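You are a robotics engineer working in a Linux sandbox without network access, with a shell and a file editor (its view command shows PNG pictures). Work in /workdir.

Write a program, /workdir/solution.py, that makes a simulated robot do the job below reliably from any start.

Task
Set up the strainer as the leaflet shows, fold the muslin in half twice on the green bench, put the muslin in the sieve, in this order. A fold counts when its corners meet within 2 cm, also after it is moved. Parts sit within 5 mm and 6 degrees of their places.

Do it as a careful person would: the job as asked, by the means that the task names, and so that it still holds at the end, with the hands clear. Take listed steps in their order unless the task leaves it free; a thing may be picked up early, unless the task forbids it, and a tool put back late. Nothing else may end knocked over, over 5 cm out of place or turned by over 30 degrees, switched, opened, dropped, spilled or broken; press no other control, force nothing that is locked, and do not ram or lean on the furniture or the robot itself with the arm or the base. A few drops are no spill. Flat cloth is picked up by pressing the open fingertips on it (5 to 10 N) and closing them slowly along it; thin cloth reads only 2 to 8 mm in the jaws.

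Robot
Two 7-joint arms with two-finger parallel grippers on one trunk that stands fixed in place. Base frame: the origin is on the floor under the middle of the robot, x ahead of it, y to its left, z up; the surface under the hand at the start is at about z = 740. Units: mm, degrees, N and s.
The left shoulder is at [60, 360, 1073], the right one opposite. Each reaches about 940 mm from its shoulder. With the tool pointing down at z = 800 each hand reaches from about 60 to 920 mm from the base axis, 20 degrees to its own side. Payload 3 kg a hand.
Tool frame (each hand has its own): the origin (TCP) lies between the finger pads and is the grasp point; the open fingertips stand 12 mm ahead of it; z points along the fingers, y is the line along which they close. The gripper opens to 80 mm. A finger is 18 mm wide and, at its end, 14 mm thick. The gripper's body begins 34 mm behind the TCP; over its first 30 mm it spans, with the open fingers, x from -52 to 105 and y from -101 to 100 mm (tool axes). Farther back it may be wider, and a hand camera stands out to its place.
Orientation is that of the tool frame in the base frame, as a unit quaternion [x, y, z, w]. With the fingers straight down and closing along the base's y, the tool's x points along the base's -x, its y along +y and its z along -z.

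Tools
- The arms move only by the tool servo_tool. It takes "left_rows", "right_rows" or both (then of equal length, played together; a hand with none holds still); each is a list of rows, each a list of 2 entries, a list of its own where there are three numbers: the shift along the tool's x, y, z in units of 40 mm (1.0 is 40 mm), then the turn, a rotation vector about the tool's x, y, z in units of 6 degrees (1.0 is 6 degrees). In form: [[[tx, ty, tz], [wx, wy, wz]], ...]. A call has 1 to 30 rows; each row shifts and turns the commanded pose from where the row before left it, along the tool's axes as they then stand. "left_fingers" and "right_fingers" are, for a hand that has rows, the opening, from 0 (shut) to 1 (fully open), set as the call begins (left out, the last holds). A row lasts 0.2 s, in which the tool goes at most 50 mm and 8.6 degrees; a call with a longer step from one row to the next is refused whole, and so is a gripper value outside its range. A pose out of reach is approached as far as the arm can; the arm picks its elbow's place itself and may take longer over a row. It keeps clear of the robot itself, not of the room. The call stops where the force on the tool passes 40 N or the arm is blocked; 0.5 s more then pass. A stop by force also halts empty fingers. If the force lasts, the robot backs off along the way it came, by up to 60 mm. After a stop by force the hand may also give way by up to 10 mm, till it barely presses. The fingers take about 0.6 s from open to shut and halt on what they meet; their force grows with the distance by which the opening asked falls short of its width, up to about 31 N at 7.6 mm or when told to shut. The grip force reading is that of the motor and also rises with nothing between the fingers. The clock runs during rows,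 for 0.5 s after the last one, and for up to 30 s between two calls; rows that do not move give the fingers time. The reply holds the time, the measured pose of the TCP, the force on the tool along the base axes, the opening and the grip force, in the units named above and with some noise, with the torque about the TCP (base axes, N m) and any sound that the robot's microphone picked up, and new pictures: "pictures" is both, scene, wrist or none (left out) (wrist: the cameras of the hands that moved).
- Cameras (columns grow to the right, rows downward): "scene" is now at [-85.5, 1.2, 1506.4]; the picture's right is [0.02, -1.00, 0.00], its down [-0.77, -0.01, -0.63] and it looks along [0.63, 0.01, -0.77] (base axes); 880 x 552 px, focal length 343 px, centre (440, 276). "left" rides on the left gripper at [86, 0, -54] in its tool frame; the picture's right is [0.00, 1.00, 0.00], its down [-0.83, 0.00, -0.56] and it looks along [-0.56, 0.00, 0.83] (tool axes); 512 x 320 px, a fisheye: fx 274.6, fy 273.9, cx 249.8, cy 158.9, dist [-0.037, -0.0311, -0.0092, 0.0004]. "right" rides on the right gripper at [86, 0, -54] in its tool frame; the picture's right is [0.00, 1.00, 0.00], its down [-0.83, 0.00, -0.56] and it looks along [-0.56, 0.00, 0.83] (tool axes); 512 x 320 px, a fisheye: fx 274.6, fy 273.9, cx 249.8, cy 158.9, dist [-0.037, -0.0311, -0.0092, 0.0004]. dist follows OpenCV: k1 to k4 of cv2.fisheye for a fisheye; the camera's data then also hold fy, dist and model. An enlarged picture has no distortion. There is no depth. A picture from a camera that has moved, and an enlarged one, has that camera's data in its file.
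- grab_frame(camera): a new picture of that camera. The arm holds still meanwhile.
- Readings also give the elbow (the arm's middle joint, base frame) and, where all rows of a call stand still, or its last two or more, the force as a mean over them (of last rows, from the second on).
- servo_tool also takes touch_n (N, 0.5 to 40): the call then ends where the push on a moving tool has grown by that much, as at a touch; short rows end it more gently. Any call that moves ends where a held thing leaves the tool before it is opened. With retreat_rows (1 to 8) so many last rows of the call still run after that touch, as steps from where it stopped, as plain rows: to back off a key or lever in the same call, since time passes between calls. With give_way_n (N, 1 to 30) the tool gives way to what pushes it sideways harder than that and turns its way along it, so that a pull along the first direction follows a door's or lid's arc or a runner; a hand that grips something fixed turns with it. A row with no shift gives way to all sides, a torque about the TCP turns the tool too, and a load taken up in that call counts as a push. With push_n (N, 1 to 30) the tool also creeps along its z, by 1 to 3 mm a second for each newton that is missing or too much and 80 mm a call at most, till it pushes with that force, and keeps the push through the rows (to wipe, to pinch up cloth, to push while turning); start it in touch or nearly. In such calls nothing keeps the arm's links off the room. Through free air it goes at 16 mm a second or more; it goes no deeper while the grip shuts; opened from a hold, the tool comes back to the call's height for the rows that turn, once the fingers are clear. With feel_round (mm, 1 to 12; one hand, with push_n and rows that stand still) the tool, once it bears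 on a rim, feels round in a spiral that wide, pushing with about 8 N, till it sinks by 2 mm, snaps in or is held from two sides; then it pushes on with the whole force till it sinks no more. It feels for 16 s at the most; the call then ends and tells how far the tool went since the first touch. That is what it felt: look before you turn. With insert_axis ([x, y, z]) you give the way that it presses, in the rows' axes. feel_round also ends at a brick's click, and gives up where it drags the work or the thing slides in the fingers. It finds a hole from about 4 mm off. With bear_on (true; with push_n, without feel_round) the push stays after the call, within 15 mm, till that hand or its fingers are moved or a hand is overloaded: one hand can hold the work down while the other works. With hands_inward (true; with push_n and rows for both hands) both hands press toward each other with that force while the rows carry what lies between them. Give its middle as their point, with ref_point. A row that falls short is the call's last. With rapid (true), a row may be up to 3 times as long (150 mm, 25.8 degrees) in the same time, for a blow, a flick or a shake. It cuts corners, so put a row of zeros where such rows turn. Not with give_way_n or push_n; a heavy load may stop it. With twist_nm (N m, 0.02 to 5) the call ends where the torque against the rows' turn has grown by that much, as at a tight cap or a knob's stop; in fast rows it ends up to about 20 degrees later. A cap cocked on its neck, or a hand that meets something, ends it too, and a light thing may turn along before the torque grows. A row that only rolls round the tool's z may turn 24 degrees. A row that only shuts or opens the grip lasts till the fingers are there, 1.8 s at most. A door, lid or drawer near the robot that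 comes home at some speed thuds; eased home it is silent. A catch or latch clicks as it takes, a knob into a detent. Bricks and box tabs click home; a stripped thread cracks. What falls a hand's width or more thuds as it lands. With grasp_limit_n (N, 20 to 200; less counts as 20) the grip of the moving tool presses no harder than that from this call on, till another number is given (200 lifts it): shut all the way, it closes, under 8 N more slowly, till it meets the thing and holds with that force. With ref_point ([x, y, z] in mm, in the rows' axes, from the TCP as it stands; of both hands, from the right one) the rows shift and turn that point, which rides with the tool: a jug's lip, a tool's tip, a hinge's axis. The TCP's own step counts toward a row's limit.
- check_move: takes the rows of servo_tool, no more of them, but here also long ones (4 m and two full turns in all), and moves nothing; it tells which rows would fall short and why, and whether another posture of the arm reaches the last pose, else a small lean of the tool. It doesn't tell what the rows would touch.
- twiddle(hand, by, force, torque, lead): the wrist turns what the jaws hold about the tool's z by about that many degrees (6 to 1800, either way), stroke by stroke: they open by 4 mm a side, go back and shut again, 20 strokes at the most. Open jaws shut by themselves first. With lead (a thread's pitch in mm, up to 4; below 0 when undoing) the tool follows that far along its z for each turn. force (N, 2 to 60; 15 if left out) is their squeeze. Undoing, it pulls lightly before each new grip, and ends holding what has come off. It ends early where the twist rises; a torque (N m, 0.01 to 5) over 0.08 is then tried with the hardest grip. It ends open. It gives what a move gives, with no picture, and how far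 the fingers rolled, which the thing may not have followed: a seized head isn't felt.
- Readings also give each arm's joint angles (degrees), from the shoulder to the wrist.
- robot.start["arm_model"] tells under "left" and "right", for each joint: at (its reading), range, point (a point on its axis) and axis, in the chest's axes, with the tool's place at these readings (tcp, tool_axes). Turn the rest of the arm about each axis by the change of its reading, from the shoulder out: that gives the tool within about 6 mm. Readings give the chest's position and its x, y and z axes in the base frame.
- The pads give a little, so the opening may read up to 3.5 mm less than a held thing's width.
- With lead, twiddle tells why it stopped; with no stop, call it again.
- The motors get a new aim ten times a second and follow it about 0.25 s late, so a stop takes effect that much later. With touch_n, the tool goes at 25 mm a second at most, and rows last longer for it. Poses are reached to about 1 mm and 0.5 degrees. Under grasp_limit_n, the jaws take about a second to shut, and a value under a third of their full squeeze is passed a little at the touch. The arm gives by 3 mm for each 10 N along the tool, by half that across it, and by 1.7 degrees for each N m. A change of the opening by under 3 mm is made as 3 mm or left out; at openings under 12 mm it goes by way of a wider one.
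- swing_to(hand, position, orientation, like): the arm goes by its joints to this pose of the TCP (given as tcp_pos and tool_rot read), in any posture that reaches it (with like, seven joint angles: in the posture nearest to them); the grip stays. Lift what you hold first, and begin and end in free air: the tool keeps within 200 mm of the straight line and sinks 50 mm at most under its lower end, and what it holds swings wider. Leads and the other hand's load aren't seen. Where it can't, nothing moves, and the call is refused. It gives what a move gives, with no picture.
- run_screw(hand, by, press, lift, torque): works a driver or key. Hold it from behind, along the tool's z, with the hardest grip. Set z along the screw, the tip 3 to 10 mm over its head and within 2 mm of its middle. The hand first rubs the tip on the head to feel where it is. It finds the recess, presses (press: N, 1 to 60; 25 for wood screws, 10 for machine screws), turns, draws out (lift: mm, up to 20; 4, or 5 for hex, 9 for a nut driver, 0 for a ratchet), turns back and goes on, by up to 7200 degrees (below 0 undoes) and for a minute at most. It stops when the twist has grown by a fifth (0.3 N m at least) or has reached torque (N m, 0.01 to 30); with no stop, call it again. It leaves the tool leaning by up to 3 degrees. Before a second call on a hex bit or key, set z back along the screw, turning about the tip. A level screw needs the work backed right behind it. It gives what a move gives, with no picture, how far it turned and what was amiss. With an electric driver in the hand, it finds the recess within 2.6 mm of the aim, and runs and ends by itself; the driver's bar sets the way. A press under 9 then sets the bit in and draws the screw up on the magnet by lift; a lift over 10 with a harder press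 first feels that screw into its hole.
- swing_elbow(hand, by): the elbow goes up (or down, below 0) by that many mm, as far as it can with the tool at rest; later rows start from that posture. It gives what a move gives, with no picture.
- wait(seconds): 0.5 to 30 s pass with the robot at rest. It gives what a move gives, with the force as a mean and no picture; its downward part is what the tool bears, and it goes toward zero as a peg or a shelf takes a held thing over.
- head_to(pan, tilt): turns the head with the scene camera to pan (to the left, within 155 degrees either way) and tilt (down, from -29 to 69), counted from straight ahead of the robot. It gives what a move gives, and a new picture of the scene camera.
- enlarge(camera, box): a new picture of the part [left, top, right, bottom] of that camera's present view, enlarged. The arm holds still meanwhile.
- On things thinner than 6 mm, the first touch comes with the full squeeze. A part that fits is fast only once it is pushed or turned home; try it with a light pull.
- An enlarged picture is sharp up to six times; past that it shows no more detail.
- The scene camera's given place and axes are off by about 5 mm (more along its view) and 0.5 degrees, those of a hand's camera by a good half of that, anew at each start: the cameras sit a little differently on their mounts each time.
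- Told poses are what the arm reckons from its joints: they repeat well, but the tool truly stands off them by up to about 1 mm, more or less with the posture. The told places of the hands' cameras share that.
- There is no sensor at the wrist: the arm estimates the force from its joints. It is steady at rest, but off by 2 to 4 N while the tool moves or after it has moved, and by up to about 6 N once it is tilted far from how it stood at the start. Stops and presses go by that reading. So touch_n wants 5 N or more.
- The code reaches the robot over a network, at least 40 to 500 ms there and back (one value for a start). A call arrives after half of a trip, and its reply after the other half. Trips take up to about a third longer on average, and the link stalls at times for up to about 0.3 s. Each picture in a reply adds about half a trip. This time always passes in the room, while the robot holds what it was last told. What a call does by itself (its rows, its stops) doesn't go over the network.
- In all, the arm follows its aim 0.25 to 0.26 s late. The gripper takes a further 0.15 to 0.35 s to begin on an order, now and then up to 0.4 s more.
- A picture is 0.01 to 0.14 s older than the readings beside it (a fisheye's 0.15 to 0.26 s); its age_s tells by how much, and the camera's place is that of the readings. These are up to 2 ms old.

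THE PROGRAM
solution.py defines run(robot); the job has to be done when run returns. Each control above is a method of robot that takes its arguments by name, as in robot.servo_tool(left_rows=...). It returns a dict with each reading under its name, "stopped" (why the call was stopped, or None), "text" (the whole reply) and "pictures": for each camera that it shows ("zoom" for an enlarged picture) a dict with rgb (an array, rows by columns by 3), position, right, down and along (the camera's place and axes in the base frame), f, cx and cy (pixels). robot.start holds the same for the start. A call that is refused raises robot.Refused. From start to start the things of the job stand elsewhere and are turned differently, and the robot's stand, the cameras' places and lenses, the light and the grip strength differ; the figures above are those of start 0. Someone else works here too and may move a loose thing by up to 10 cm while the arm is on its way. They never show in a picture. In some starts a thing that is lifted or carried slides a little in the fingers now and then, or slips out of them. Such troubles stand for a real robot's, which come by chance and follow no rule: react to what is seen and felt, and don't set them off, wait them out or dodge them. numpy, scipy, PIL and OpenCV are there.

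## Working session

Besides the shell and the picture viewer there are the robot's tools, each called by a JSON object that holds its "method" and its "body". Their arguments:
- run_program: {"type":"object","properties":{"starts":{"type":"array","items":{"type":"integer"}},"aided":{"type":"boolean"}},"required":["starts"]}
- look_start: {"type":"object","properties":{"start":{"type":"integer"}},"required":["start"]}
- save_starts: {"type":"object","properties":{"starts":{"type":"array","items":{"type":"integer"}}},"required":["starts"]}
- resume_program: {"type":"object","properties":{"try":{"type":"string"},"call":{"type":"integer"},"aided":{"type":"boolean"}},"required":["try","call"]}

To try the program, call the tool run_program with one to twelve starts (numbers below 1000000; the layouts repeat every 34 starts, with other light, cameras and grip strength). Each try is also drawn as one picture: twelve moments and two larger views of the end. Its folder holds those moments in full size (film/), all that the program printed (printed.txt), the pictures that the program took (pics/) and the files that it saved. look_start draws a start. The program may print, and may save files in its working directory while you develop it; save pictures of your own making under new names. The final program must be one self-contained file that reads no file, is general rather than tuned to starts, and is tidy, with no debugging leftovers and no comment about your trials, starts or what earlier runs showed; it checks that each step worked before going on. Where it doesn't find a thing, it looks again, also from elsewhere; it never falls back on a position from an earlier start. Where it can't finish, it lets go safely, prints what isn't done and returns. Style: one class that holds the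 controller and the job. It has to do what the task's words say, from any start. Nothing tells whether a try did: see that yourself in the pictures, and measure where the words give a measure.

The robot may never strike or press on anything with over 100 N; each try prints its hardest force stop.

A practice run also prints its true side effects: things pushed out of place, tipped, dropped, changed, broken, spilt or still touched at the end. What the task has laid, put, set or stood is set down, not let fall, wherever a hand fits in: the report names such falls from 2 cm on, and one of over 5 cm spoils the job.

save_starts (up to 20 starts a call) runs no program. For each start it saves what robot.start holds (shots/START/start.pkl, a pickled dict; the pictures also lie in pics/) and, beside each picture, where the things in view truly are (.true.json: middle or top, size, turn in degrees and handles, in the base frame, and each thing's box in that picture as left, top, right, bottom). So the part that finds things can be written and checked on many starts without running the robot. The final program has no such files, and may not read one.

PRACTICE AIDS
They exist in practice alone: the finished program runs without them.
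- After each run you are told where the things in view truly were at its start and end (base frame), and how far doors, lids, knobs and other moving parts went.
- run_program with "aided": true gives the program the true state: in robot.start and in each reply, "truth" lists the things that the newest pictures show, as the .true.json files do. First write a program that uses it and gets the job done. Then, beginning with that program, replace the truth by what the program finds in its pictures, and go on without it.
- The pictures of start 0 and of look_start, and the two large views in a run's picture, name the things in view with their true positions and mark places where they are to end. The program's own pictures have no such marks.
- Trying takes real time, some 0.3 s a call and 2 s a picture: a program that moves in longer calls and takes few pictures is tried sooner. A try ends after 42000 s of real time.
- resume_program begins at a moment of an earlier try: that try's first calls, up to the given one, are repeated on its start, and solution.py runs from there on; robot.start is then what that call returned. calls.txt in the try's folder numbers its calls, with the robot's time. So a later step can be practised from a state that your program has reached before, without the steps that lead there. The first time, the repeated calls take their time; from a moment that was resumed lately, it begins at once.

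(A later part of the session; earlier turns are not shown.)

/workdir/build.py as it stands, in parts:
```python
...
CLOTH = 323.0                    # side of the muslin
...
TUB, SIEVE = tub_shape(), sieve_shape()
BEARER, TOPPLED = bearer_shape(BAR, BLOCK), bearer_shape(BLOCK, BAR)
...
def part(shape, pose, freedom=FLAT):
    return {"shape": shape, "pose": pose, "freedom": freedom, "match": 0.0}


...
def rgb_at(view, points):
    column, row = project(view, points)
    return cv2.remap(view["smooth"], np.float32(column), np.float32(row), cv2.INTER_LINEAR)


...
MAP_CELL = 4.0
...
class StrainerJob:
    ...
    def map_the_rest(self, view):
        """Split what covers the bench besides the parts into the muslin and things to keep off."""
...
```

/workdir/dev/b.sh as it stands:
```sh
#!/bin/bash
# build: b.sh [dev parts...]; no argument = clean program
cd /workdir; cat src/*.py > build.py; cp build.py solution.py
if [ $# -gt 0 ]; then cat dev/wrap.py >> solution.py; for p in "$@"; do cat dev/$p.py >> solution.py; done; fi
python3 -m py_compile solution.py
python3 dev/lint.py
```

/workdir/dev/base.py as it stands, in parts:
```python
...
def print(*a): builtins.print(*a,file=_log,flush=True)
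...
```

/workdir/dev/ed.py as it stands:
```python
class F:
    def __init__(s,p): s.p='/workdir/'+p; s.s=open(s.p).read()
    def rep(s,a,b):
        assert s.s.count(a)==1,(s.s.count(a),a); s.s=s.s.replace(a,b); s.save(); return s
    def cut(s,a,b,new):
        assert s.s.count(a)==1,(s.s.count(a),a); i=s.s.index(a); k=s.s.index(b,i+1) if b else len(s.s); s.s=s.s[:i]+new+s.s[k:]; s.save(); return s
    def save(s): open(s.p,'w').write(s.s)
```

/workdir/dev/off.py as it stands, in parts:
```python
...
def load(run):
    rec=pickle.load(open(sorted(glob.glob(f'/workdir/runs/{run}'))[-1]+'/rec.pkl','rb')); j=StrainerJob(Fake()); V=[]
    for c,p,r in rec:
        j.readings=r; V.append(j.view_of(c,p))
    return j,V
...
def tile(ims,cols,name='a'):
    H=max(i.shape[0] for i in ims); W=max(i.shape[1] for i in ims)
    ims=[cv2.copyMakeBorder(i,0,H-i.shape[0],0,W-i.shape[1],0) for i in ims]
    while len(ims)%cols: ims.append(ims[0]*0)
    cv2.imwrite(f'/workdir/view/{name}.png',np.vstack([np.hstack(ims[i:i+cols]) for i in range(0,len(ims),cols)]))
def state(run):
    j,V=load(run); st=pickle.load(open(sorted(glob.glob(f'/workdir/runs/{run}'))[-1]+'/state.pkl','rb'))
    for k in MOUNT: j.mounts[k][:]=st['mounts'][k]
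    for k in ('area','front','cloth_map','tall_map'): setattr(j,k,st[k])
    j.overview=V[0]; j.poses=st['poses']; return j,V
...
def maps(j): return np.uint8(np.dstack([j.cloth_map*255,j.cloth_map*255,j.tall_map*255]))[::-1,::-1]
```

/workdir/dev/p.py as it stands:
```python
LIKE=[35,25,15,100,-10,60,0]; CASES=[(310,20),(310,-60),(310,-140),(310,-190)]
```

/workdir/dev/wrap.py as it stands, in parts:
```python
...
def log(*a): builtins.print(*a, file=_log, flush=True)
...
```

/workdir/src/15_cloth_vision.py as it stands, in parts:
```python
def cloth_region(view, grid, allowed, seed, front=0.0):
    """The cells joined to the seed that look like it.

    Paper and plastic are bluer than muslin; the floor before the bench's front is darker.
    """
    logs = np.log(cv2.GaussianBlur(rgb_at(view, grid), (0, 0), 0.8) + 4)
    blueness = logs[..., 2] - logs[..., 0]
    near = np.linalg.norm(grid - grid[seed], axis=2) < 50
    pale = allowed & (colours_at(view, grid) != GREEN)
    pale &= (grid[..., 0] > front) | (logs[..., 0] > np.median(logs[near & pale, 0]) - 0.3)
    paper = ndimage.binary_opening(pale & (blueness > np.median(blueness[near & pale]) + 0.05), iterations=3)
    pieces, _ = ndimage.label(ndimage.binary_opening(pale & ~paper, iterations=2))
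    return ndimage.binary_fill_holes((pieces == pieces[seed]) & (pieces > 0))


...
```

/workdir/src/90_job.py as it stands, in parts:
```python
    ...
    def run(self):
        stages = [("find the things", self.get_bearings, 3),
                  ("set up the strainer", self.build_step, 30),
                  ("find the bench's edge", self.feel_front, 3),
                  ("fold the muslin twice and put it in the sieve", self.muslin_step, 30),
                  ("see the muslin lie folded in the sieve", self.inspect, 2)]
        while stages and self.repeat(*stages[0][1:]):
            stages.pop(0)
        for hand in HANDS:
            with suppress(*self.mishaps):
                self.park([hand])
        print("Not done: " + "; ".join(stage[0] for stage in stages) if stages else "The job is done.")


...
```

```bash
cd /workdir && grep -v survey runs/109_start1032/log.txt | cut -c1-150 | tail -50
cat > /tmp/t.py <<'E'
exec(open('/workdir/dev/off.py').read())
j,V=state('109_start1032')
rec=pickle.load(open('/workdir/runs/109_start1032/rec.pkl','rb'))
print([(i,r['call'],c) for i,(c,p,r) in enumerate(rec) if c=='scene'])
E
python3 /tmp/t.py
```

```text
[221 393s] cloth [[372,190],[446,-113],[508,-80],[512,168]] a0.24 m88 s31 
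[221 393s] PRINT Setback: there is no room for a hand at the muslin
[223 393s] cloth [[372,190],[446,-113],[508,-80],[511,168]] a0.24 m88 s31 
[227 405s]   posture left [386. 177.] [  13   21   24  146  114   -2 -109]
[234 415s] cloth [[376,194],[446,-116],[737,-43],[684,244]] a0.90 m20 s10 
[245 438s] cloth [[386,198],[444,-114],[743,-44],[696,216]] a0.85 m33 s14 
[256 459s] cloth [[377,194],[442,-112],[504,-88],[515,170]] a0.24 m88 s33 
[256 459s] PRINT Setback: there is no room for a hand at the muslin
[258 459s] cloth [[377,196],[446,-114],[742,-44],[689,234]] a0.90 m23 s15 
[262 472s]   posture left [393. 186.] [   9   22   27  146  113   -3 -110]
[269 482s] cloth [[376,192],[442,-112],[506,-86],[515,170]] a0.24 m87 s31 
[269 482s] PRINT Setback: there is no room for a hand at the muslin
[272 485s] cloth [[374,192],[442,-110],[508,-79],[515,170]] a0.24 m86 s31 
[276 496s]   posture left [388. 179.] [  12   21   25  146  115   -3 -111]
[283 506s] cloth [[376,196],[446,-115],[742,-46],[686,239]] a0.90 m19 s15 
[294 529s] cloth [[389,200],[444,-114],[746,-48],[701,209]] a0.86 m37 s11 
[305 548s] cloth [[376,196],[444,-114],[746,-48],[688,238]] a0.91 m20 s15 
[305 548s] PRINT Setback: there is no room for a hand at the muslin
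[307 548s] cloth [[376,196],[446,-114],[746,-48],[688,238]] a0.91 m20 s15 
[311 560s]   posture left [394. 186.] [  10   21   26  146  112   -2 -109]
[318 570s] cloth [[376,194],[440,-109],[527,-94],[522,174]] a0.26 m79 s28 
[318 570s] PRINT Setback: there is no room for a hand at the muslin
[320 570s] cloth [[376,194],[444,-114],[746,-48],[688,240]] a0.91 m18 s15 
[324 581s]   posture left [392. 183.] [   9   22   27  146  112   -3 -110]
[331 591s] cloth [[376,194],[444,-114],[746,-48],[686,240]] a0.91 m18 s14 
[331 591s] PRINT Setback: there is no room for a hand at the muslin
[333 591s] cloth [[376,194],[444,-114],[746,-48],[686,240]] a0.91 m18 s14 
[337 604s]   posture left [392. 183.] [  10   21   26  146  112   -3 -109]
[344 615s] cloth [[376,192],[444,-114],[746,-48],[686,242]] a0.91 m17 s13 
[344 615s] PRINT Setback: there is no room for a hand at the muslin
[346 615s] cloth [[376,192],[444,-114],[746,-48],[686,242]] a0.91 m17 s13 
[350 628s]   posture left [392. 183.] [  10   22   26  146  112   -3 -108]
[357 638s] cloth [[376,192],[444,-114],[746,-48],[686,242]] a0.91 m17 s13 
[357 638s] PRINT Setback: there is no room for a hand at the muslin
[360 641s] cloth [[376,192],[444,-114],[746,-48],[686,242]] a0.91 m17 s13 
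[364 651s]   posture left [393. 183.] [  11   21   26  146  111   -3 -107]
[371 661s] cloth [[376,192],[444,-114],[746,-48],[686,242]] a0.91 m17 s13 
[384 687s] cloth [[392,196],[382,-117],[692,-118],[700,195]] a0.92 m11 s13 
[397 712s] cloth [[374,190],[386,-121],[700,-121],[688,194]] a0.93 m11 s12 
[397 712s] PRINT Setback: there is no room for a hand at the muslin
[400 716s] cloth [[374,190],[386,-121],[700,-121],[688,194]] a0.93 m11 s12 
[411 736s] cloth [[382,200],[382,-115],[695,-124],[692,190]] a0.93 m12 s11 
[424 760s] cloth [[384,192],[386,-120],[702,-111],[696,202]] a0.93 m10 s10 
[438 787s] cloth [[382,198],[382,-116],[693,-128],[698,187]] a0.93 m11 s9 
[449 808s] cloth [[378,192],[377,-124],[692,-128],[695,188]] a0.95 m6 s11 
[458 833s]   jaws [2.2, 2.2]
[467 858s] cloth [[354,114],[334,-42],[656,-42],[662,117]] a0.38 m14 s6 
[481 894s]   jaws [2.2]
[485 911s] PRINT Not done: fold the muslin twice and put it in the sieve; see the muslin lie folded in the sieve
[486 911s] END
[(0, 2, 'scene'), (1, 3, 'scene'), (8, 14, 'scene'), (17, 42, 'scene'), (18, 43, 'scene'), (27, 72, 'scene'), (28, 73, 'scene'), (33, 90, 'scene'), (37, 104, 'scene'), (49, 151, 'scene'), (50, 152, 'scene'), (54, 161, 'scene'), (56, 165, 'scene'), (57, 171, 'scene'), (61, 181, 'scene'), (63, 187, 'scene'), (65, 194, 'scene'), (68, 202, 'scene'), (69, 203, 'scene'), (70, 209, 'scene'), (71, 210, 'scene'), (73, 220, 'scene'), (74, 221, 'scene'), (75, 222, 'scene'), (76, 223, 'scene'), (78, 233, 'scene'), (79, 234, 'scene'), (81, 244, 'scene'), (82, 245, 'scene'), (84, 255, 'scene'), (85, 256, 'scene'), (86, 257, 'scene'), (87, 258, 'scene'), (89, 268, 'scene'), (90, 269, 'scene'), (91, 271, 'scene'), (92, 272, 'scene'), (94, 282, 'scene'), (95, 283, 'scene'), (97, 293, 'scene'), (98, 294, 'scene'),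 (100, 304, 'scene'), (101, 305, 'scene'), (102, 306, 'scene'), (103, 307, 'scene'), (105, 317, 'scene'), (106, 318, 'scene'), (107, 319, 'scene'), (108, 320, 'scene'), (110, 330, 'scene'), (111, 331, 'scene'), (112, 332, 'scene'), (113, 333, 'scene'), (115, 343, 'scene'), (116, 344, 'scene'), (117, 345, 'scene'), (118, 346, 'scene'), (120, 356, 'scene'), (121, 357, 'scene'), (122, 359, 'scene'), (123, 360, 'scene'), (125, 370, 'scene'), (126, 371, 'scene'), (129, 383, 'scene'), (130, 384, 'scene'), (133, 396, 'scene'), (134, 397, 'scene'), (135, 399, 'scene'), (136, 400, 'scene'), (138, 410, 'scene'), (139, 411, 'scene'), (142, 423, 'scene'), (143, 424, 'scene'), (146, 437, 'scene'), (147, 438, 'scene'), (149, 448, 'scene'), (150, 449, 'scene'), (153, 466, 'scene'), (154, 467, 'scene'), (156, 486, 'scene')]
```

```bash
cd /workdir && grep -v survey runs/109_start1032/log.txt | cut -c1-150 | head -22; grep -n "pulls" src/*.py
cat > /tmp/t.py <<'E'
exec(open('/workdir/dev/off.py').read())
j,V=state('109_start1032')
tile([cv2.resize(V[i]['rgb'][...,::-1],(600,int(600*V[i]['rgb'].shape[0]/V[i]['rgb'].shape[1]))) for i in (1,74,116,130)],2)
print(j.front,[p[:3,3] for p in j.poses])
E
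python3 /tmp/t.py
```

```text
[12 20s] mounts {'scene': [-1.78, 1.11, -0.63, -0.28, 0.02, -0.06], 'left': [0.45, -0.57, 1.29, 0.03, 0.02, 0.29], 'right': [3.09, 0.42, 0.39, 0.07, 0
[15 27s] take r bearer 458 -278 759 g -62 0 
[31 54s]   rub 2.0 [-0.9 -0.3  5.8] [-0.8 -2.6 -0.4]
[44 76s] take r bearer 440 102 759 g -62 0 
[60 107s]   rub 2.0 [-0.3  0.7  9.6] [ 0.3 -0.7  0.6]
[74 129s] take l bearer 519 479 759 g -62 0 [438. 371.]
[91 160s] take r bearer 438 371 759 g -62 0 
[101 178s] STOP stopped in row 1 (right hand): the held thing left the tool; the commanded pose is now the measured one
[101 178s] PRINT Setback: stopped in row 1 (right hand): the held thing left the tool; the commanded pose is now the measured one
[104 187s] hunt [439. 372. 784.]
[110 201s]   found [716.1 393.9 740. ] [ 1.3 -0.  -0. ] m0.99 [439.1 372.8 759. ] [89.6 -0.  -0. ] m0.97
[119 201s] take r bearer 439 373 759 g -62 18 
[133 236s]   held [-0.1  0.1  1.5] [-0.   4.4  0.1]
[139 244s]   rub 2.0 [-0.2  2.2  3.5] [-0.2 -2.3  1.1]
[143 254s]   held [0.2 0.1 0.3] [-0.4  4.5  0.2]
[153 268s] take l sieve 716 394 740 g 0 0 [538. 321.]
[172 299s] take r sieve 538 321 740 g 0 0 
[207 367s] front 359.4 348.0
[210 372s] cloth [[465,144],[540,-44],[740,-44],[705,201]] a0.42 m55 s27 
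[221 393s] cloth [[372,190],[446,-113],[508,-80],[512,168]] a0.24 m88 s31 
[221 393s] PRINT Setback: there is no room for a hand at the muslin
[223 393s] cloth [[372,190],[446,-113],[508,-80],[511,168]] a0.24 m88 s31 
src/20_room.py:189:        self.pulls = chain([(0, 1)], cycle([(3, 1), (0, 2)]))
src/40_muslin.py:103:                     for inset in (22, 45, 70, 100, 130)] for i in next(self.pulls)))
359.4 [array([ 717.81, -397.08,  739.99]), array([ 717.81, -397.08,  822.99]), array([ 790.44, -378.38,  813.99]), array([ 717.81, -397.08,  813.99]), array([ 645.18, -415.79,  813.99])]
```

View /workdir/view/a.png

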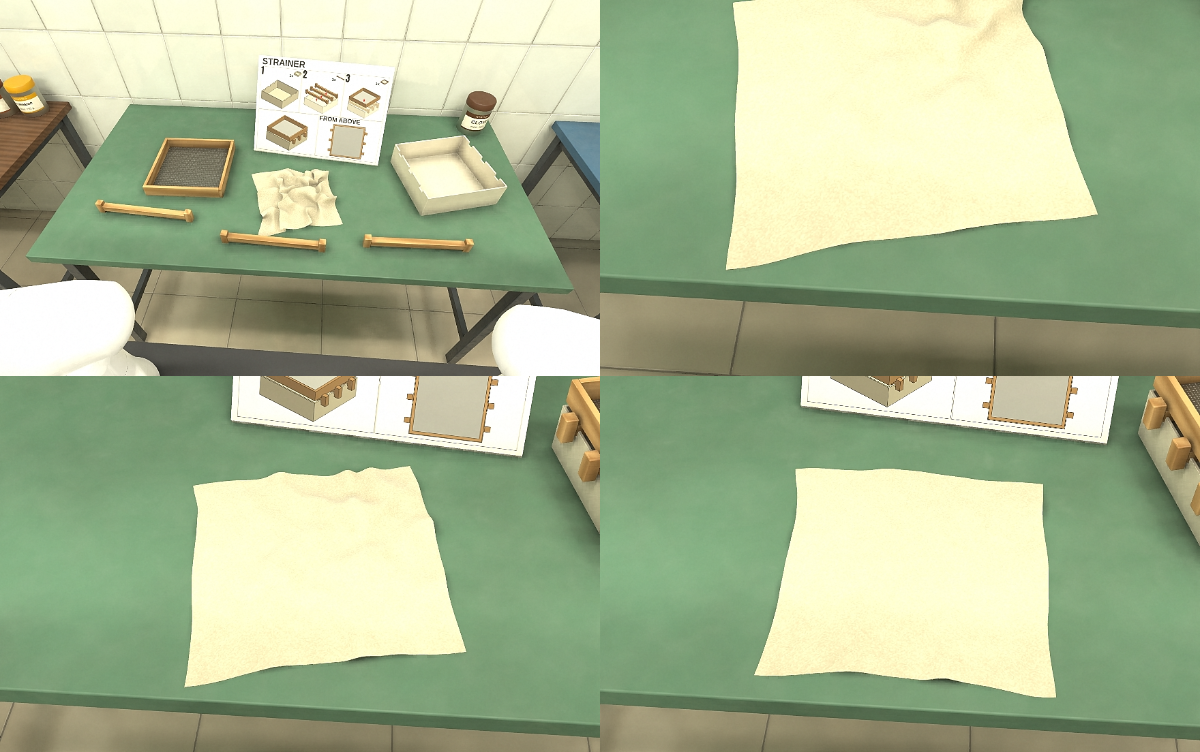

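```bash
cd /workdir && grep -n "def map_the_rest" -A45 src/*.py | cut -d- -f3- | cut -c1-120; grep -n "map_the_rest\|cloth_region" src/*.py; grep -n "TINT" -A3 src/10_head.py
```

```text
src/20_room.py:490:    def map_the_rest(self, view):
        """Split what covers the bench besides the parts into the muslin and things to keep off."""
        colours = colours_at(view, MAP)
        rest = ((MAP[..., :2] > self.area[0] + 10) & (MAP[..., :2] < self.area[1] - 10)).all(2)
        rest &= (colours != GREEN) & (colours != UNSEEN)
        rest[rest] = np.isinf(cast(view, MAP[rest], self.things())[0])
        rest = ndimage.binary_opening(rest, iterations=3)
        pale = rest & (colours == CREAM)
        depth = ndimage.distance_transform_edt(pale) * MAP_CELL
        self.cloth_map = np.zeros_like(rest)
        if depth.max() > 28:
            seed = tuple(np.argwhere(depth > 28)[0])
            self.cloth_map = cloth_region(view, MAP, rest, seed)
        if (MAP[self.cloth_map, 0] > self.area[1, 0] - 30).any():
            self.cloth_map[:] = False
        self.tall_map = ndimage.binary_opening(rest & ~self.cloth_map, iterations=7)

    def look_round(self, spots):
        """Views from three sides of the spot that is given for each hand."""
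        views = []
        for turned in (55, -45, -145):
            goals = {}
            for hand, spot in spots.items():
                yaw = bearing(spot - shoulder(hand)) + turned * SIDE[hand]
                goals[hand] = leaned_in(hand, tool_pose(spot - 70 * heading(yaw) + UP * 210, yaw))
            self.travel(goals, opening=80, settle=2)
            views += [self.look(hand) for hand in spots]
        return views

    def calibrate(self, view):
        """Learn how the cameras sit on their mounts from views of the same parts from all round."""
        others = [self.sieve] if self.sieve else self.bearers
        spots = [place(thing["pose"], UP * thing["shape"]["boxes"][:, 1, 2].max())
                 for thing in (self.tub, *others)]
        spots.sort(key=lambda spot: spot[1])
        if spots[-1][1] - spots[0][1] < 350:
            raise RuntimeError("too few parts of the strainer are to be seen")
        views = [view] + self.look_round({"left": spots[-1], "right": spots[0]})
        fit(views, self.things(), reaches=(30, 30, 20, 12), cameras=["scene"])
        self.face_notches(views)
        fit(views, self.things(), reaches=(10, 6, 4, 3, 3), cameras=MOUNT)
        self.find_bench()
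        self.map_the_rest(view)
src/15_cloth_vision.py:3:def cloth_region(view, grid, allowed, seed, front=0.0):
src/20_room.py:458:        self.map_the_rest(view)
src/20_room.py:490:    def map_the_rest(self, view):
src/20_room.py:502:            self.cloth_map = cloth_region(view, MAP, rest, seed)
src/20_room.py:532:        self.map_the_rest(view)
src/40_muslin.py:20:        region = cloth_region(view, grid, in_sight, tuple(((inside - low)[:2] / 1.5).astype(int)), self.front)
src/90_job.py:13:        self.map_the_rest(view)
23:TINTS = np.float32([[0, 0], [0.30, 0.06], [0.27, 0.2], [0.47, -0.17], [-0.3, 0.5]])
24:TINT_COLOURS = np.uint8([GREEN, CREAM, CREAM, WOOD, OTHER])
25-
26-NOTCHES = (-75.0, 0.0, 75.0)
27-RIM = 75.0                       # height of the tub
```

```bash
cd /workdir && ls shots | tr '\n' ' '; python3 - <<'E'
exec(open('/workdir/dev/ed.py').read())
F('src/15_cloth_vision.py').rep('''    Paper and plastic are bluer than muslin; the floor before the bench's front is darker.
    """
    logs = np.log(cv2.GaussianBlur(rgb_at(view, grid), (0, 0), 0.8) + 4)
    blueness = logs[..., 2] - logs[..., 0]
''','''    Paper and plastic are bluer than muslin, though glare on the muslin clips its red and so feigns that.
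    The floor before the bench's front is darker.
    """
    rgb = cv2.GaussianBlur(rgb_at(view, grid), (0, 0), 0.8)
    logs = np.log(rgb + 4)
    blueness = logs[..., 2] - logs[..., 0]
    glare = (rgb[..., 0] > 248) & (rgb[..., 2] < 246)
''').rep('''    paper = ndimage.binary_opening(pale & (blueness > np.median(blueness[near & pale]) + 0.05), iterations=3)
''','''    bluer = blueness > np.median(blueness[near & pale]) + 0.05
    paper = ndimage.binary_opening(pale & bluer & ~glare, iterations=3)
''')
E
sed -n 1,22p src/15_cloth_vision.py
```

```text
0 1 10 11 12 13 14 15 16 17 18 19 2 20 21 22 23 24 25 26 27 28 29 3 30 31 32 33 4 5 6 7 8 9 

def cloth_region(view, grid, allowed, seed, front=0.0):
    """The cells joined to the seed that look like it.

    Paper and plastic are bluer than muslin, though glare on the muslin clips its red and so feigns that.
    The floor before the bench's front is darker.
    """
    rgb = cv2.GaussianBlur(rgb_at(view, grid), (0, 0), 0.8)
    logs = np.log(rgb + 4)
    blueness = logs[..., 2] - logs[..., 0]
    glare = (rgb[..., 0] > 248) & (rgb[..., 2] < 246)
    near = np.linalg.norm(grid - grid[seed], axis=2) < 50
    pale = allowed & (colours_at(view, grid) != GREEN)
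    pale &= (grid[..., 0] > front) | (logs[..., 0] > np.median(logs[near & pale, 0]) - 0.3)
    bluer = blueness > np.median(blueness[near & pale]) + 0.05
    paper = ndimage.binary_opening(pale & bluer & ~glare, iterations=3)
    pieces, _ = ndimage.label(ndimage.binary_opening(pale & ~paper, iterations=2))
    return ndimage.binary_fill_holes((pieces == pieces[seed]) & (pieces > 0))


def four_corners(points):
```

{"method": "save_starts", "body": {"starts": [3000,3001,3002,3003,3004,3005,3006,3007,3008,3009,3010,3011,3012,3013,3014,3015,3016,3017,3018,1032]}}

```text
shots/3000: start.pkl, pics/000_scene.true.json, pics/000_right.true.json, pics/000_left.true.json
shots/3001: start.pkl, pics/000_scene.true.json, pics/000_right.true.json, pics/000_left.true.json
shots/3002: start.pkl, pics/000_scene.true.json, pics/000_right.true.json, pics/000_left.true.json
shots/3003: start.pkl, pics/000_scene.true.json, pics/000_right.true.json, pics/000_left.true.json
shots/3004: start.pkl, pics/000_scene.true.json, pics/000_right.true.json, pics/000_left.true.json
shots/3005: start.pkl, pics/000_scene.true.json, pics/000_right.true.json, pics/000_left.true.json
shots/3006: start.pkl, pics/000_scene.true.json, pics/000_right.true.json, pics/000_left.true.json
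shots/3007: start.pkl, pics/000_scene.true.json, pics/000_right.true.json, pics/000_left.true.json
shots/3008: start.pkl, pics/000_scene.true.json, pics/000_right.true.json, pics/000_left.true.json
shots/3009: start.pkl, pics/000_scene.true.json, pics/000_right.true.json, pics/000_left.true.json
shots/3010: start.pkl, pics/000_scene.true.json, pics/000_right.true.json, pics/000_left.true.json
shots/3011: start.pkl, pics/000_scene.true.json, pics/000_right.true.json, pics/000_left.true.json
shots/3012: start.pkl, pics/000_scene.true.json, pics/000_right.true.json, pics/000_left.true.json
shots/3013: start.pkl, pics/000_scene.true.json, pics/000_right.true.json, pics/000_left.true.json
shots/3014: start.pkl, pics/000_scene.true.json, pics/000_right.true.json, pics/000_left.true.json
shots/3015: start.pkl, pics/000_scene.true.json, pics/000_right.true.json, pics/000_left.true.json
shots/3016: start.pkl, pics/000_scene.true.json, pics/000_right.true.json, pics/000_left.true.json
shots/3017: start.pkl, pics/000_scene.true.json, pics/000_right.true.json, pics/000_left.true.json
shots/3018: start.pkl, pics/000_scene.true.json, pics/000_right.true.json, pics/000_left.true.json
shots/1032: start.pkl, pics/000_scene.true.json, pics/000_right.true.json, pics/000_left.true.json
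```

{"method": "save_starts", "body": {"starts": [3019,3020,3021,3022,3023,3024,3025,3026,3027,3028,3029,3030,3031,3032,3033,3034,3035,3036,3037,3038]}}

```text
shots/3019: start.pkl, pics/000_scene.true.json, pics/000_right.true.json, pics/000_left.true.json
shots/3020: start.pkl, pics/000_scene.true.json, pics/000_right.true.json, pics/000_left.true.json
shots/3021: start.pkl, pics/000_scene.true.json, pics/000_right.true.json, pics/000_left.true.json
shots/3022: start.pkl, pics/000_scene.true.json, pics/000_right.true.json, pics/000_left.true.json
shots/3023: start.pkl, pics/000_scene.true.json, pics/000_right.true.json, pics/000_left.true.json
shots/3024: start.pkl, pics/000_scene.true.json, pics/000_right.true.json, pics/000_left.true.json
shots/3025: start.pkl, pics/000_scene.true.json, pics/000_right.true.json, pics/000_left.true.json
shots/3026: start.pkl, pics/000_scene.true.json, pics/000_right.true.json, pics/000_left.true.json
shots/3027: start.pkl, pics/000_scene.true.json, pics/000_right.true.json, pics/000_left.true.json
shots/3028: start.pkl, pics/000_scene.true.json, pics/000_right.true.json, pics/000_left.true.json
shots/3029: start.pkl, pics/000_scene.true.json, pics/000_right.true.json, pics/000_left.true.json
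shots/3030: start.pkl, pics/000_scene.true.json, pics/000_right.true.json, pics/000_left.true.json
shots/3031: start.pkl, pics/000_scene.true.json, pics/000_right.true.json, pics/000_left.true.json
shots/3032: start.pkl, pics/000_scene.true.json, pics/000_right.true.json, pics/000_left.true.json
shots/3033: start.pkl, pics/000_scene.true.json, pics/000_right.true.json, pics/000_left.true.json
shots/3034: start.pkl, pics/000_scene.true.json, pics/000_right.true.json, pics/000_left.true.json
shots/3035: start.pkl, pics/000_scene.true.json, pics/000_right.true.json, pics/000_left.true.json
shots/3036: start.pkl, pics/000_scene.true.json, pics/000_right.true.json, pics/000_left.true.json
shots/3037: start.pkl, pics/000_scene.true.json, pics/000_right.true.json, pics/000_left.true.json
shots/3038: start.pkl, pics/000_scene.true.json, pics/000_right.true.json, pics/000_left.true.json
```

{"method": "save_starts", "body": {"starts": [3039,3040,3041,3042,3043,3044,3045,3046,3047,3048,3049,3050,3051,3052,3053,3054,3055,3056,3057,3058]}}

```text
shots/3039: start.pkl, pics/000_scene.true.json, pics/000_right.true.json, pics/000_left.true.json
shots/3040: start.pkl, pics/000_scene.true.json, pics/000_right.true.json, pics/000_left.true.json
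shots/3041: start.pkl, pics/000_scene.true.json, pics/000_right.true.json, pics/000_left.true.json
shots/3042: start.pkl, pics/000_scene.true.json, pics/000_right.true.json, pics/000_left.true.json
shots/3043: start.pkl, pics/000_scene.true.json, pics/000_right.true.json, pics/000_left.true.json
shots/3044: start.pkl, pics/000_scene.true.json, pics/000_right.true.json, pics/000_left.true.json
shots/3045: start.pkl, pics/000_scene.true.json, pics/000_right.true.json, pics/000_left.true.json
shots/3046: start.pkl, pics/000_scene.true.json, pics/000_right.true.json, pics/000_left.true.json
shots/3047: start.pkl, pics/000_scene.true.json, pics/000_right.true.json, pics/000_left.true.json
shots/3048: start.pkl, pics/000_scene.true.json, pics/000_right.true.json, pics/000_left.true.json
shots/3049: start.pkl, pics/000_scene.true.json, pics/000_right.true.json, pics/000_left.true.json
shots/3050: start.pkl, pics/000_scene.true.json, pics/000_right.true.json, pics/000_left.true.json
shots/3051: start.pkl, pics/000_scene.true.json, pics/000_right.true.json, pics/000_left.true.json
shots/3052: start.pkl, pics/000_scene.true.json, pics/000_right.true.json, pics/000_left.true.json
shots/3053: start.pkl, pics/000_scene.true.json, pics/000_right.true.json, pics/000_left.true.json
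shots/3054: start.pkl, pics/000_scene.true.json, pics/000_right.true.json, pics/000_left.true.json
shots/3055: start.pkl, pics/000_scene.true.json, pics/000_right.true.json, pics/000_left.true.json
shots/3056: start.pkl, pics/000_scene.true.json, pics/000_right.true.json, pics/000_left.true.json
shots/3057: start.pkl, pics/000_scene.true.json, pics/000_right.true.json, pics/000_left.true.json
shots/3058: start.pkl, pics/000_scene.true.json, pics/000_right.true.json, pics/000_left.true.json
```

{"method": "save_starts", "body": {"starts": [3059,3060,3061,3062,3063,3064,3065,3066,3067,3068,3069,3070,3071,3072,3073,3074,3075,3076,3077,3078]}}

```text
shots/3059: start.pkl, pics/000_scene.true.json, pics/000_right.true.json, pics/000_left.true.json
shots/3060: start.pkl, pics/000_scene.true.json, pics/000_right.true.json, pics/000_left.true.json
shots/3061: start.pkl, pics/000_scene.true.json, pics/000_right.true.json, pics/000_left.true.json
shots/3062: start.pkl, pics/000_scene.true.json, pics/000_right.true.json, pics/000_left.true.json
shots/3063: start.pkl, pics/000_scene.true.json, pics/000_right.true.json, pics/000_left.true.json
shots/3064: start.pkl, pics/000_scene.true.json, pics/000_right.true.json, pics/000_left.true.json
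shots/3065: start.pkl, pics/000_scene.true.json, pics/000_right.true.json, pics/000_left.true.json
shots/3066: start.pkl, pics/000_scene.true.json, pics/000_right.true.json, pics/000_left.true.json
shots/3067: start.pkl, pics/000_scene.true.json, pics/000_right.true.json, pics/000_left.true.json
shots/3068: start.pkl, pics/000_scene.true.json, pics/000_right.true.json, pics/000_left.true.json
shots/3069: start.pkl, pics/000_scene.true.json, pics/000_right.true.json, pics/000_left.true.json
shots/3070: start.pkl, pics/000_scene.true.json, pics/000_right.true.json, pics/000_left.true.json
shots/3071: start.pkl, pics/000_scene.true.json, pics/000_right.true.json, pics/000_left.true.json
shots/3072: start.pkl, pics/000_scene.true.json, pics/000_right.true.json, pics/000_left.true.json
shots/3073: start.pkl, pics/000_scene.true.json, pics/000_right.true.json, pics/000_left.true.json
shots/3074: start.pkl, pics/000_scene.true.json, pics/000_right.true.json, pics/000_left.true.json
shots/3075: start.pkl, pics/000_scene.true.json, pics/000_right.true.json, pics/000_left.true.json
shots/3076: start.pkl, pics/000_scene.true.json, pics/000_right.true.json, pics/000_left.true.json
shots/3077: start.pkl, pics/000_scene.true.json, pics/000_right.true.json, pics/000_left.true.json
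shots/3078: start.pkl, pics/000_scene.true.json, pics/000_right.true.json, pics/000_left.true.json
```

```bash
cd /workdir && cat > dev/expo.py <<'E'
import pickle,json,glob,numpy as np,os
o=[]
for d in glob.glob('shots/*'):
    s=int(os.path.basename(d)); st=pickle.load(open(d+'/start.pkl','rb')); im=st['pictures']['scene']['rgb']
    T=json.load(open(d+'/pics/000_scene.true.json'))['things']
    m=[t for t in T if t['name']=='muslin']
    if not m: continue
    b=np.array(m[0]['box']).astype(int).clip(0)
    c=im[b[1]:b[3],b[0]:b[2]].reshape(-1,3).astype(float)
    c=c[(c[:,0]>c[:,1]*0.92)&(c[:,0]>60)&(c[:,2]<c[:,0]*0.97)]
    g=im.reshape(-1,3).astype(float); g=g[(g[:,1]>1.2*g[:,0])&(g[:,1]>1.1*g[:,2])]
    if len(c)<50: continue
    o.append((np.median(g[:,1]),s,np.percentile(c,80,axis=0).astype(int).tolist()))
o.sort()
for x in o[:5]+o[-10:]: print(x)
print(len(o))
E
python3 dev/expo.py
```

```text
(np.float64(90.0), 3018, [134, 126, 105])
(np.float64(97.0), 9, [158, 152, 129])
(np.float64(98.0), 24, [143, 138, 112])
(np.float64(98.0), 3020, [160, 150, 119])
(np.float64(98.0), 3042, [161, 155, 130])
(np.float64(nan), 21, [191, 156, 116])
(np.float64(127.0), 3046, [202, 188, 153])
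(np.float64(128.0), 3014, [216, 200, 157])
(np.float64(128.0), 3048, [226, 199, 155])
(np.float64(129.0), 3011, [213, 193, 154])
(np.float64(129.0), 3074, [191, 194, 169])
(np.float64(130.0), 3062, [226, 208, 175])
(np.float64(130.0), 3066, [233, 206, 159])
(np.float64(131.0), 3057, [194, 181, 153])
(np.float64(155.0), 1032, [246, 231, 181])
113
numpy/_core/fromnumeric.py:3860: RuntimeWarning: Mean of empty slice.
  return _methods._mean(a, axis=axis, dtype=dtype,
numpy/_core/_methods.py:144: RuntimeWarning: invalid value encountered in scalar divide
  ret = ret.dtype.type(ret / rcount)
```

```bash
cd /workdir && sed -i 's/o.append((np.median(g\[:,1\]),s,/o.append((int(np.percentile(c[:,0],80)),s,/' dev/expo.py && python3 dev/expo.py 2>/dev/null
cat > /tmp/t.py <<'E'
exec(open('/workdir/dev/off.py').read())
j,V=state('109_start1032')
shapes=[TUB,SIEVE,BEARER,BEARER,BEARER]
j.tub=part(TUB,j.poses[0]); j.sieve=part(SIEVE,j.poses[1]); j.bearers=[part(BEARER,p) for p in j.poses[2:]]
out=[]
for i in (70,73,84,89,105,129,153):
    j.map_the_rest(V[i]); out.append(maps(j)); print(i,j.cloth_map.sum()*MAP_CELL**2/CLOTH**2)
tile(out,3)
E
python3 /tmp/t.py
```

```text
(134, 3018, [134, 126, 105])
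(143, 24, [143, 138, 112])
(151, 3025, [151, 143, 112])
(158, 9, [158, 152, 129])
(160, 15, [160, 152, 126])
(203, 3017, [203, 185, 150])
(203, 3069, [203, 174, 133])
(213, 3011, [213, 193, 154])
(216, 6, [216, 194, 153])
(216, 3014, [216, 200, 157])
(217, 3034, [217, 199, 156])
(226, 3048, [226, 199, 155])
(226, 3062, [226, 208, 175])
(233, 3066, [233, 206, 159])
(246, 1032, [246, 231, 181])
113
70 0.5367635077495232
73 0.9063635230856234
84 0.9028362200346979
89 0.9089706601232639
105 0.9166387102339714
129 0.9235399553336081
153 0.46176997766680405
```

View /workdir/view/a.png

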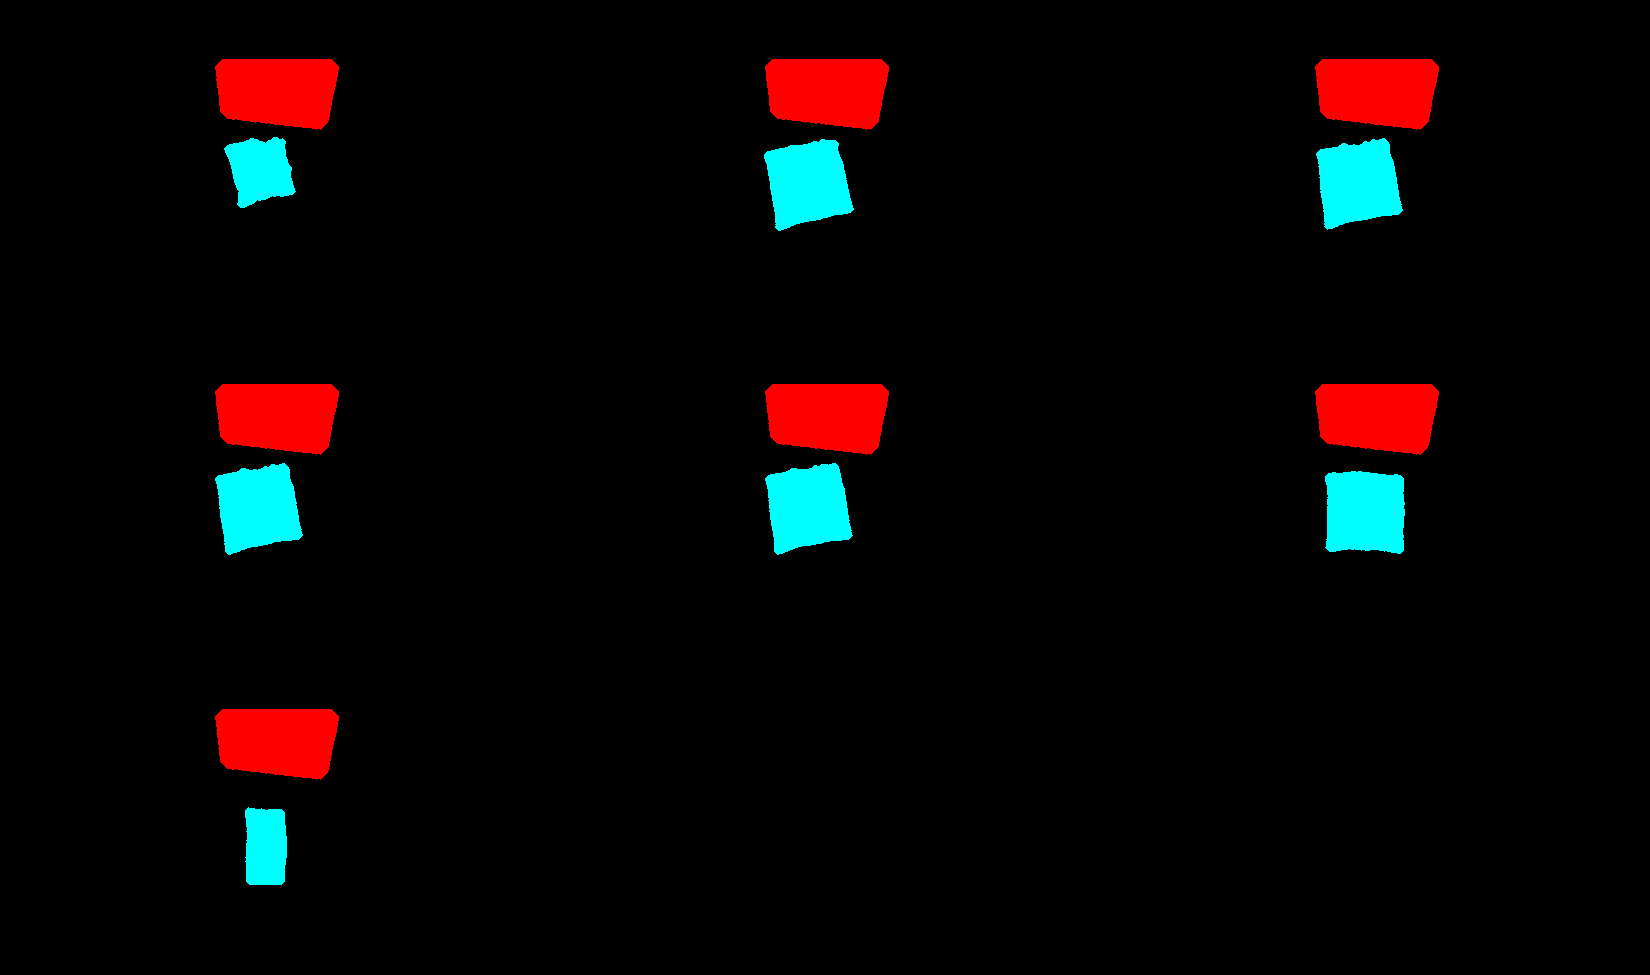

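```bash
cd /workdir && sed -i 's/self.muslin_step, 30)/self.muslin_step, 50)/' src/90_job.py && dev/b.sh full && cp -r src dev/src_bak5
```

```text
(no output)
```

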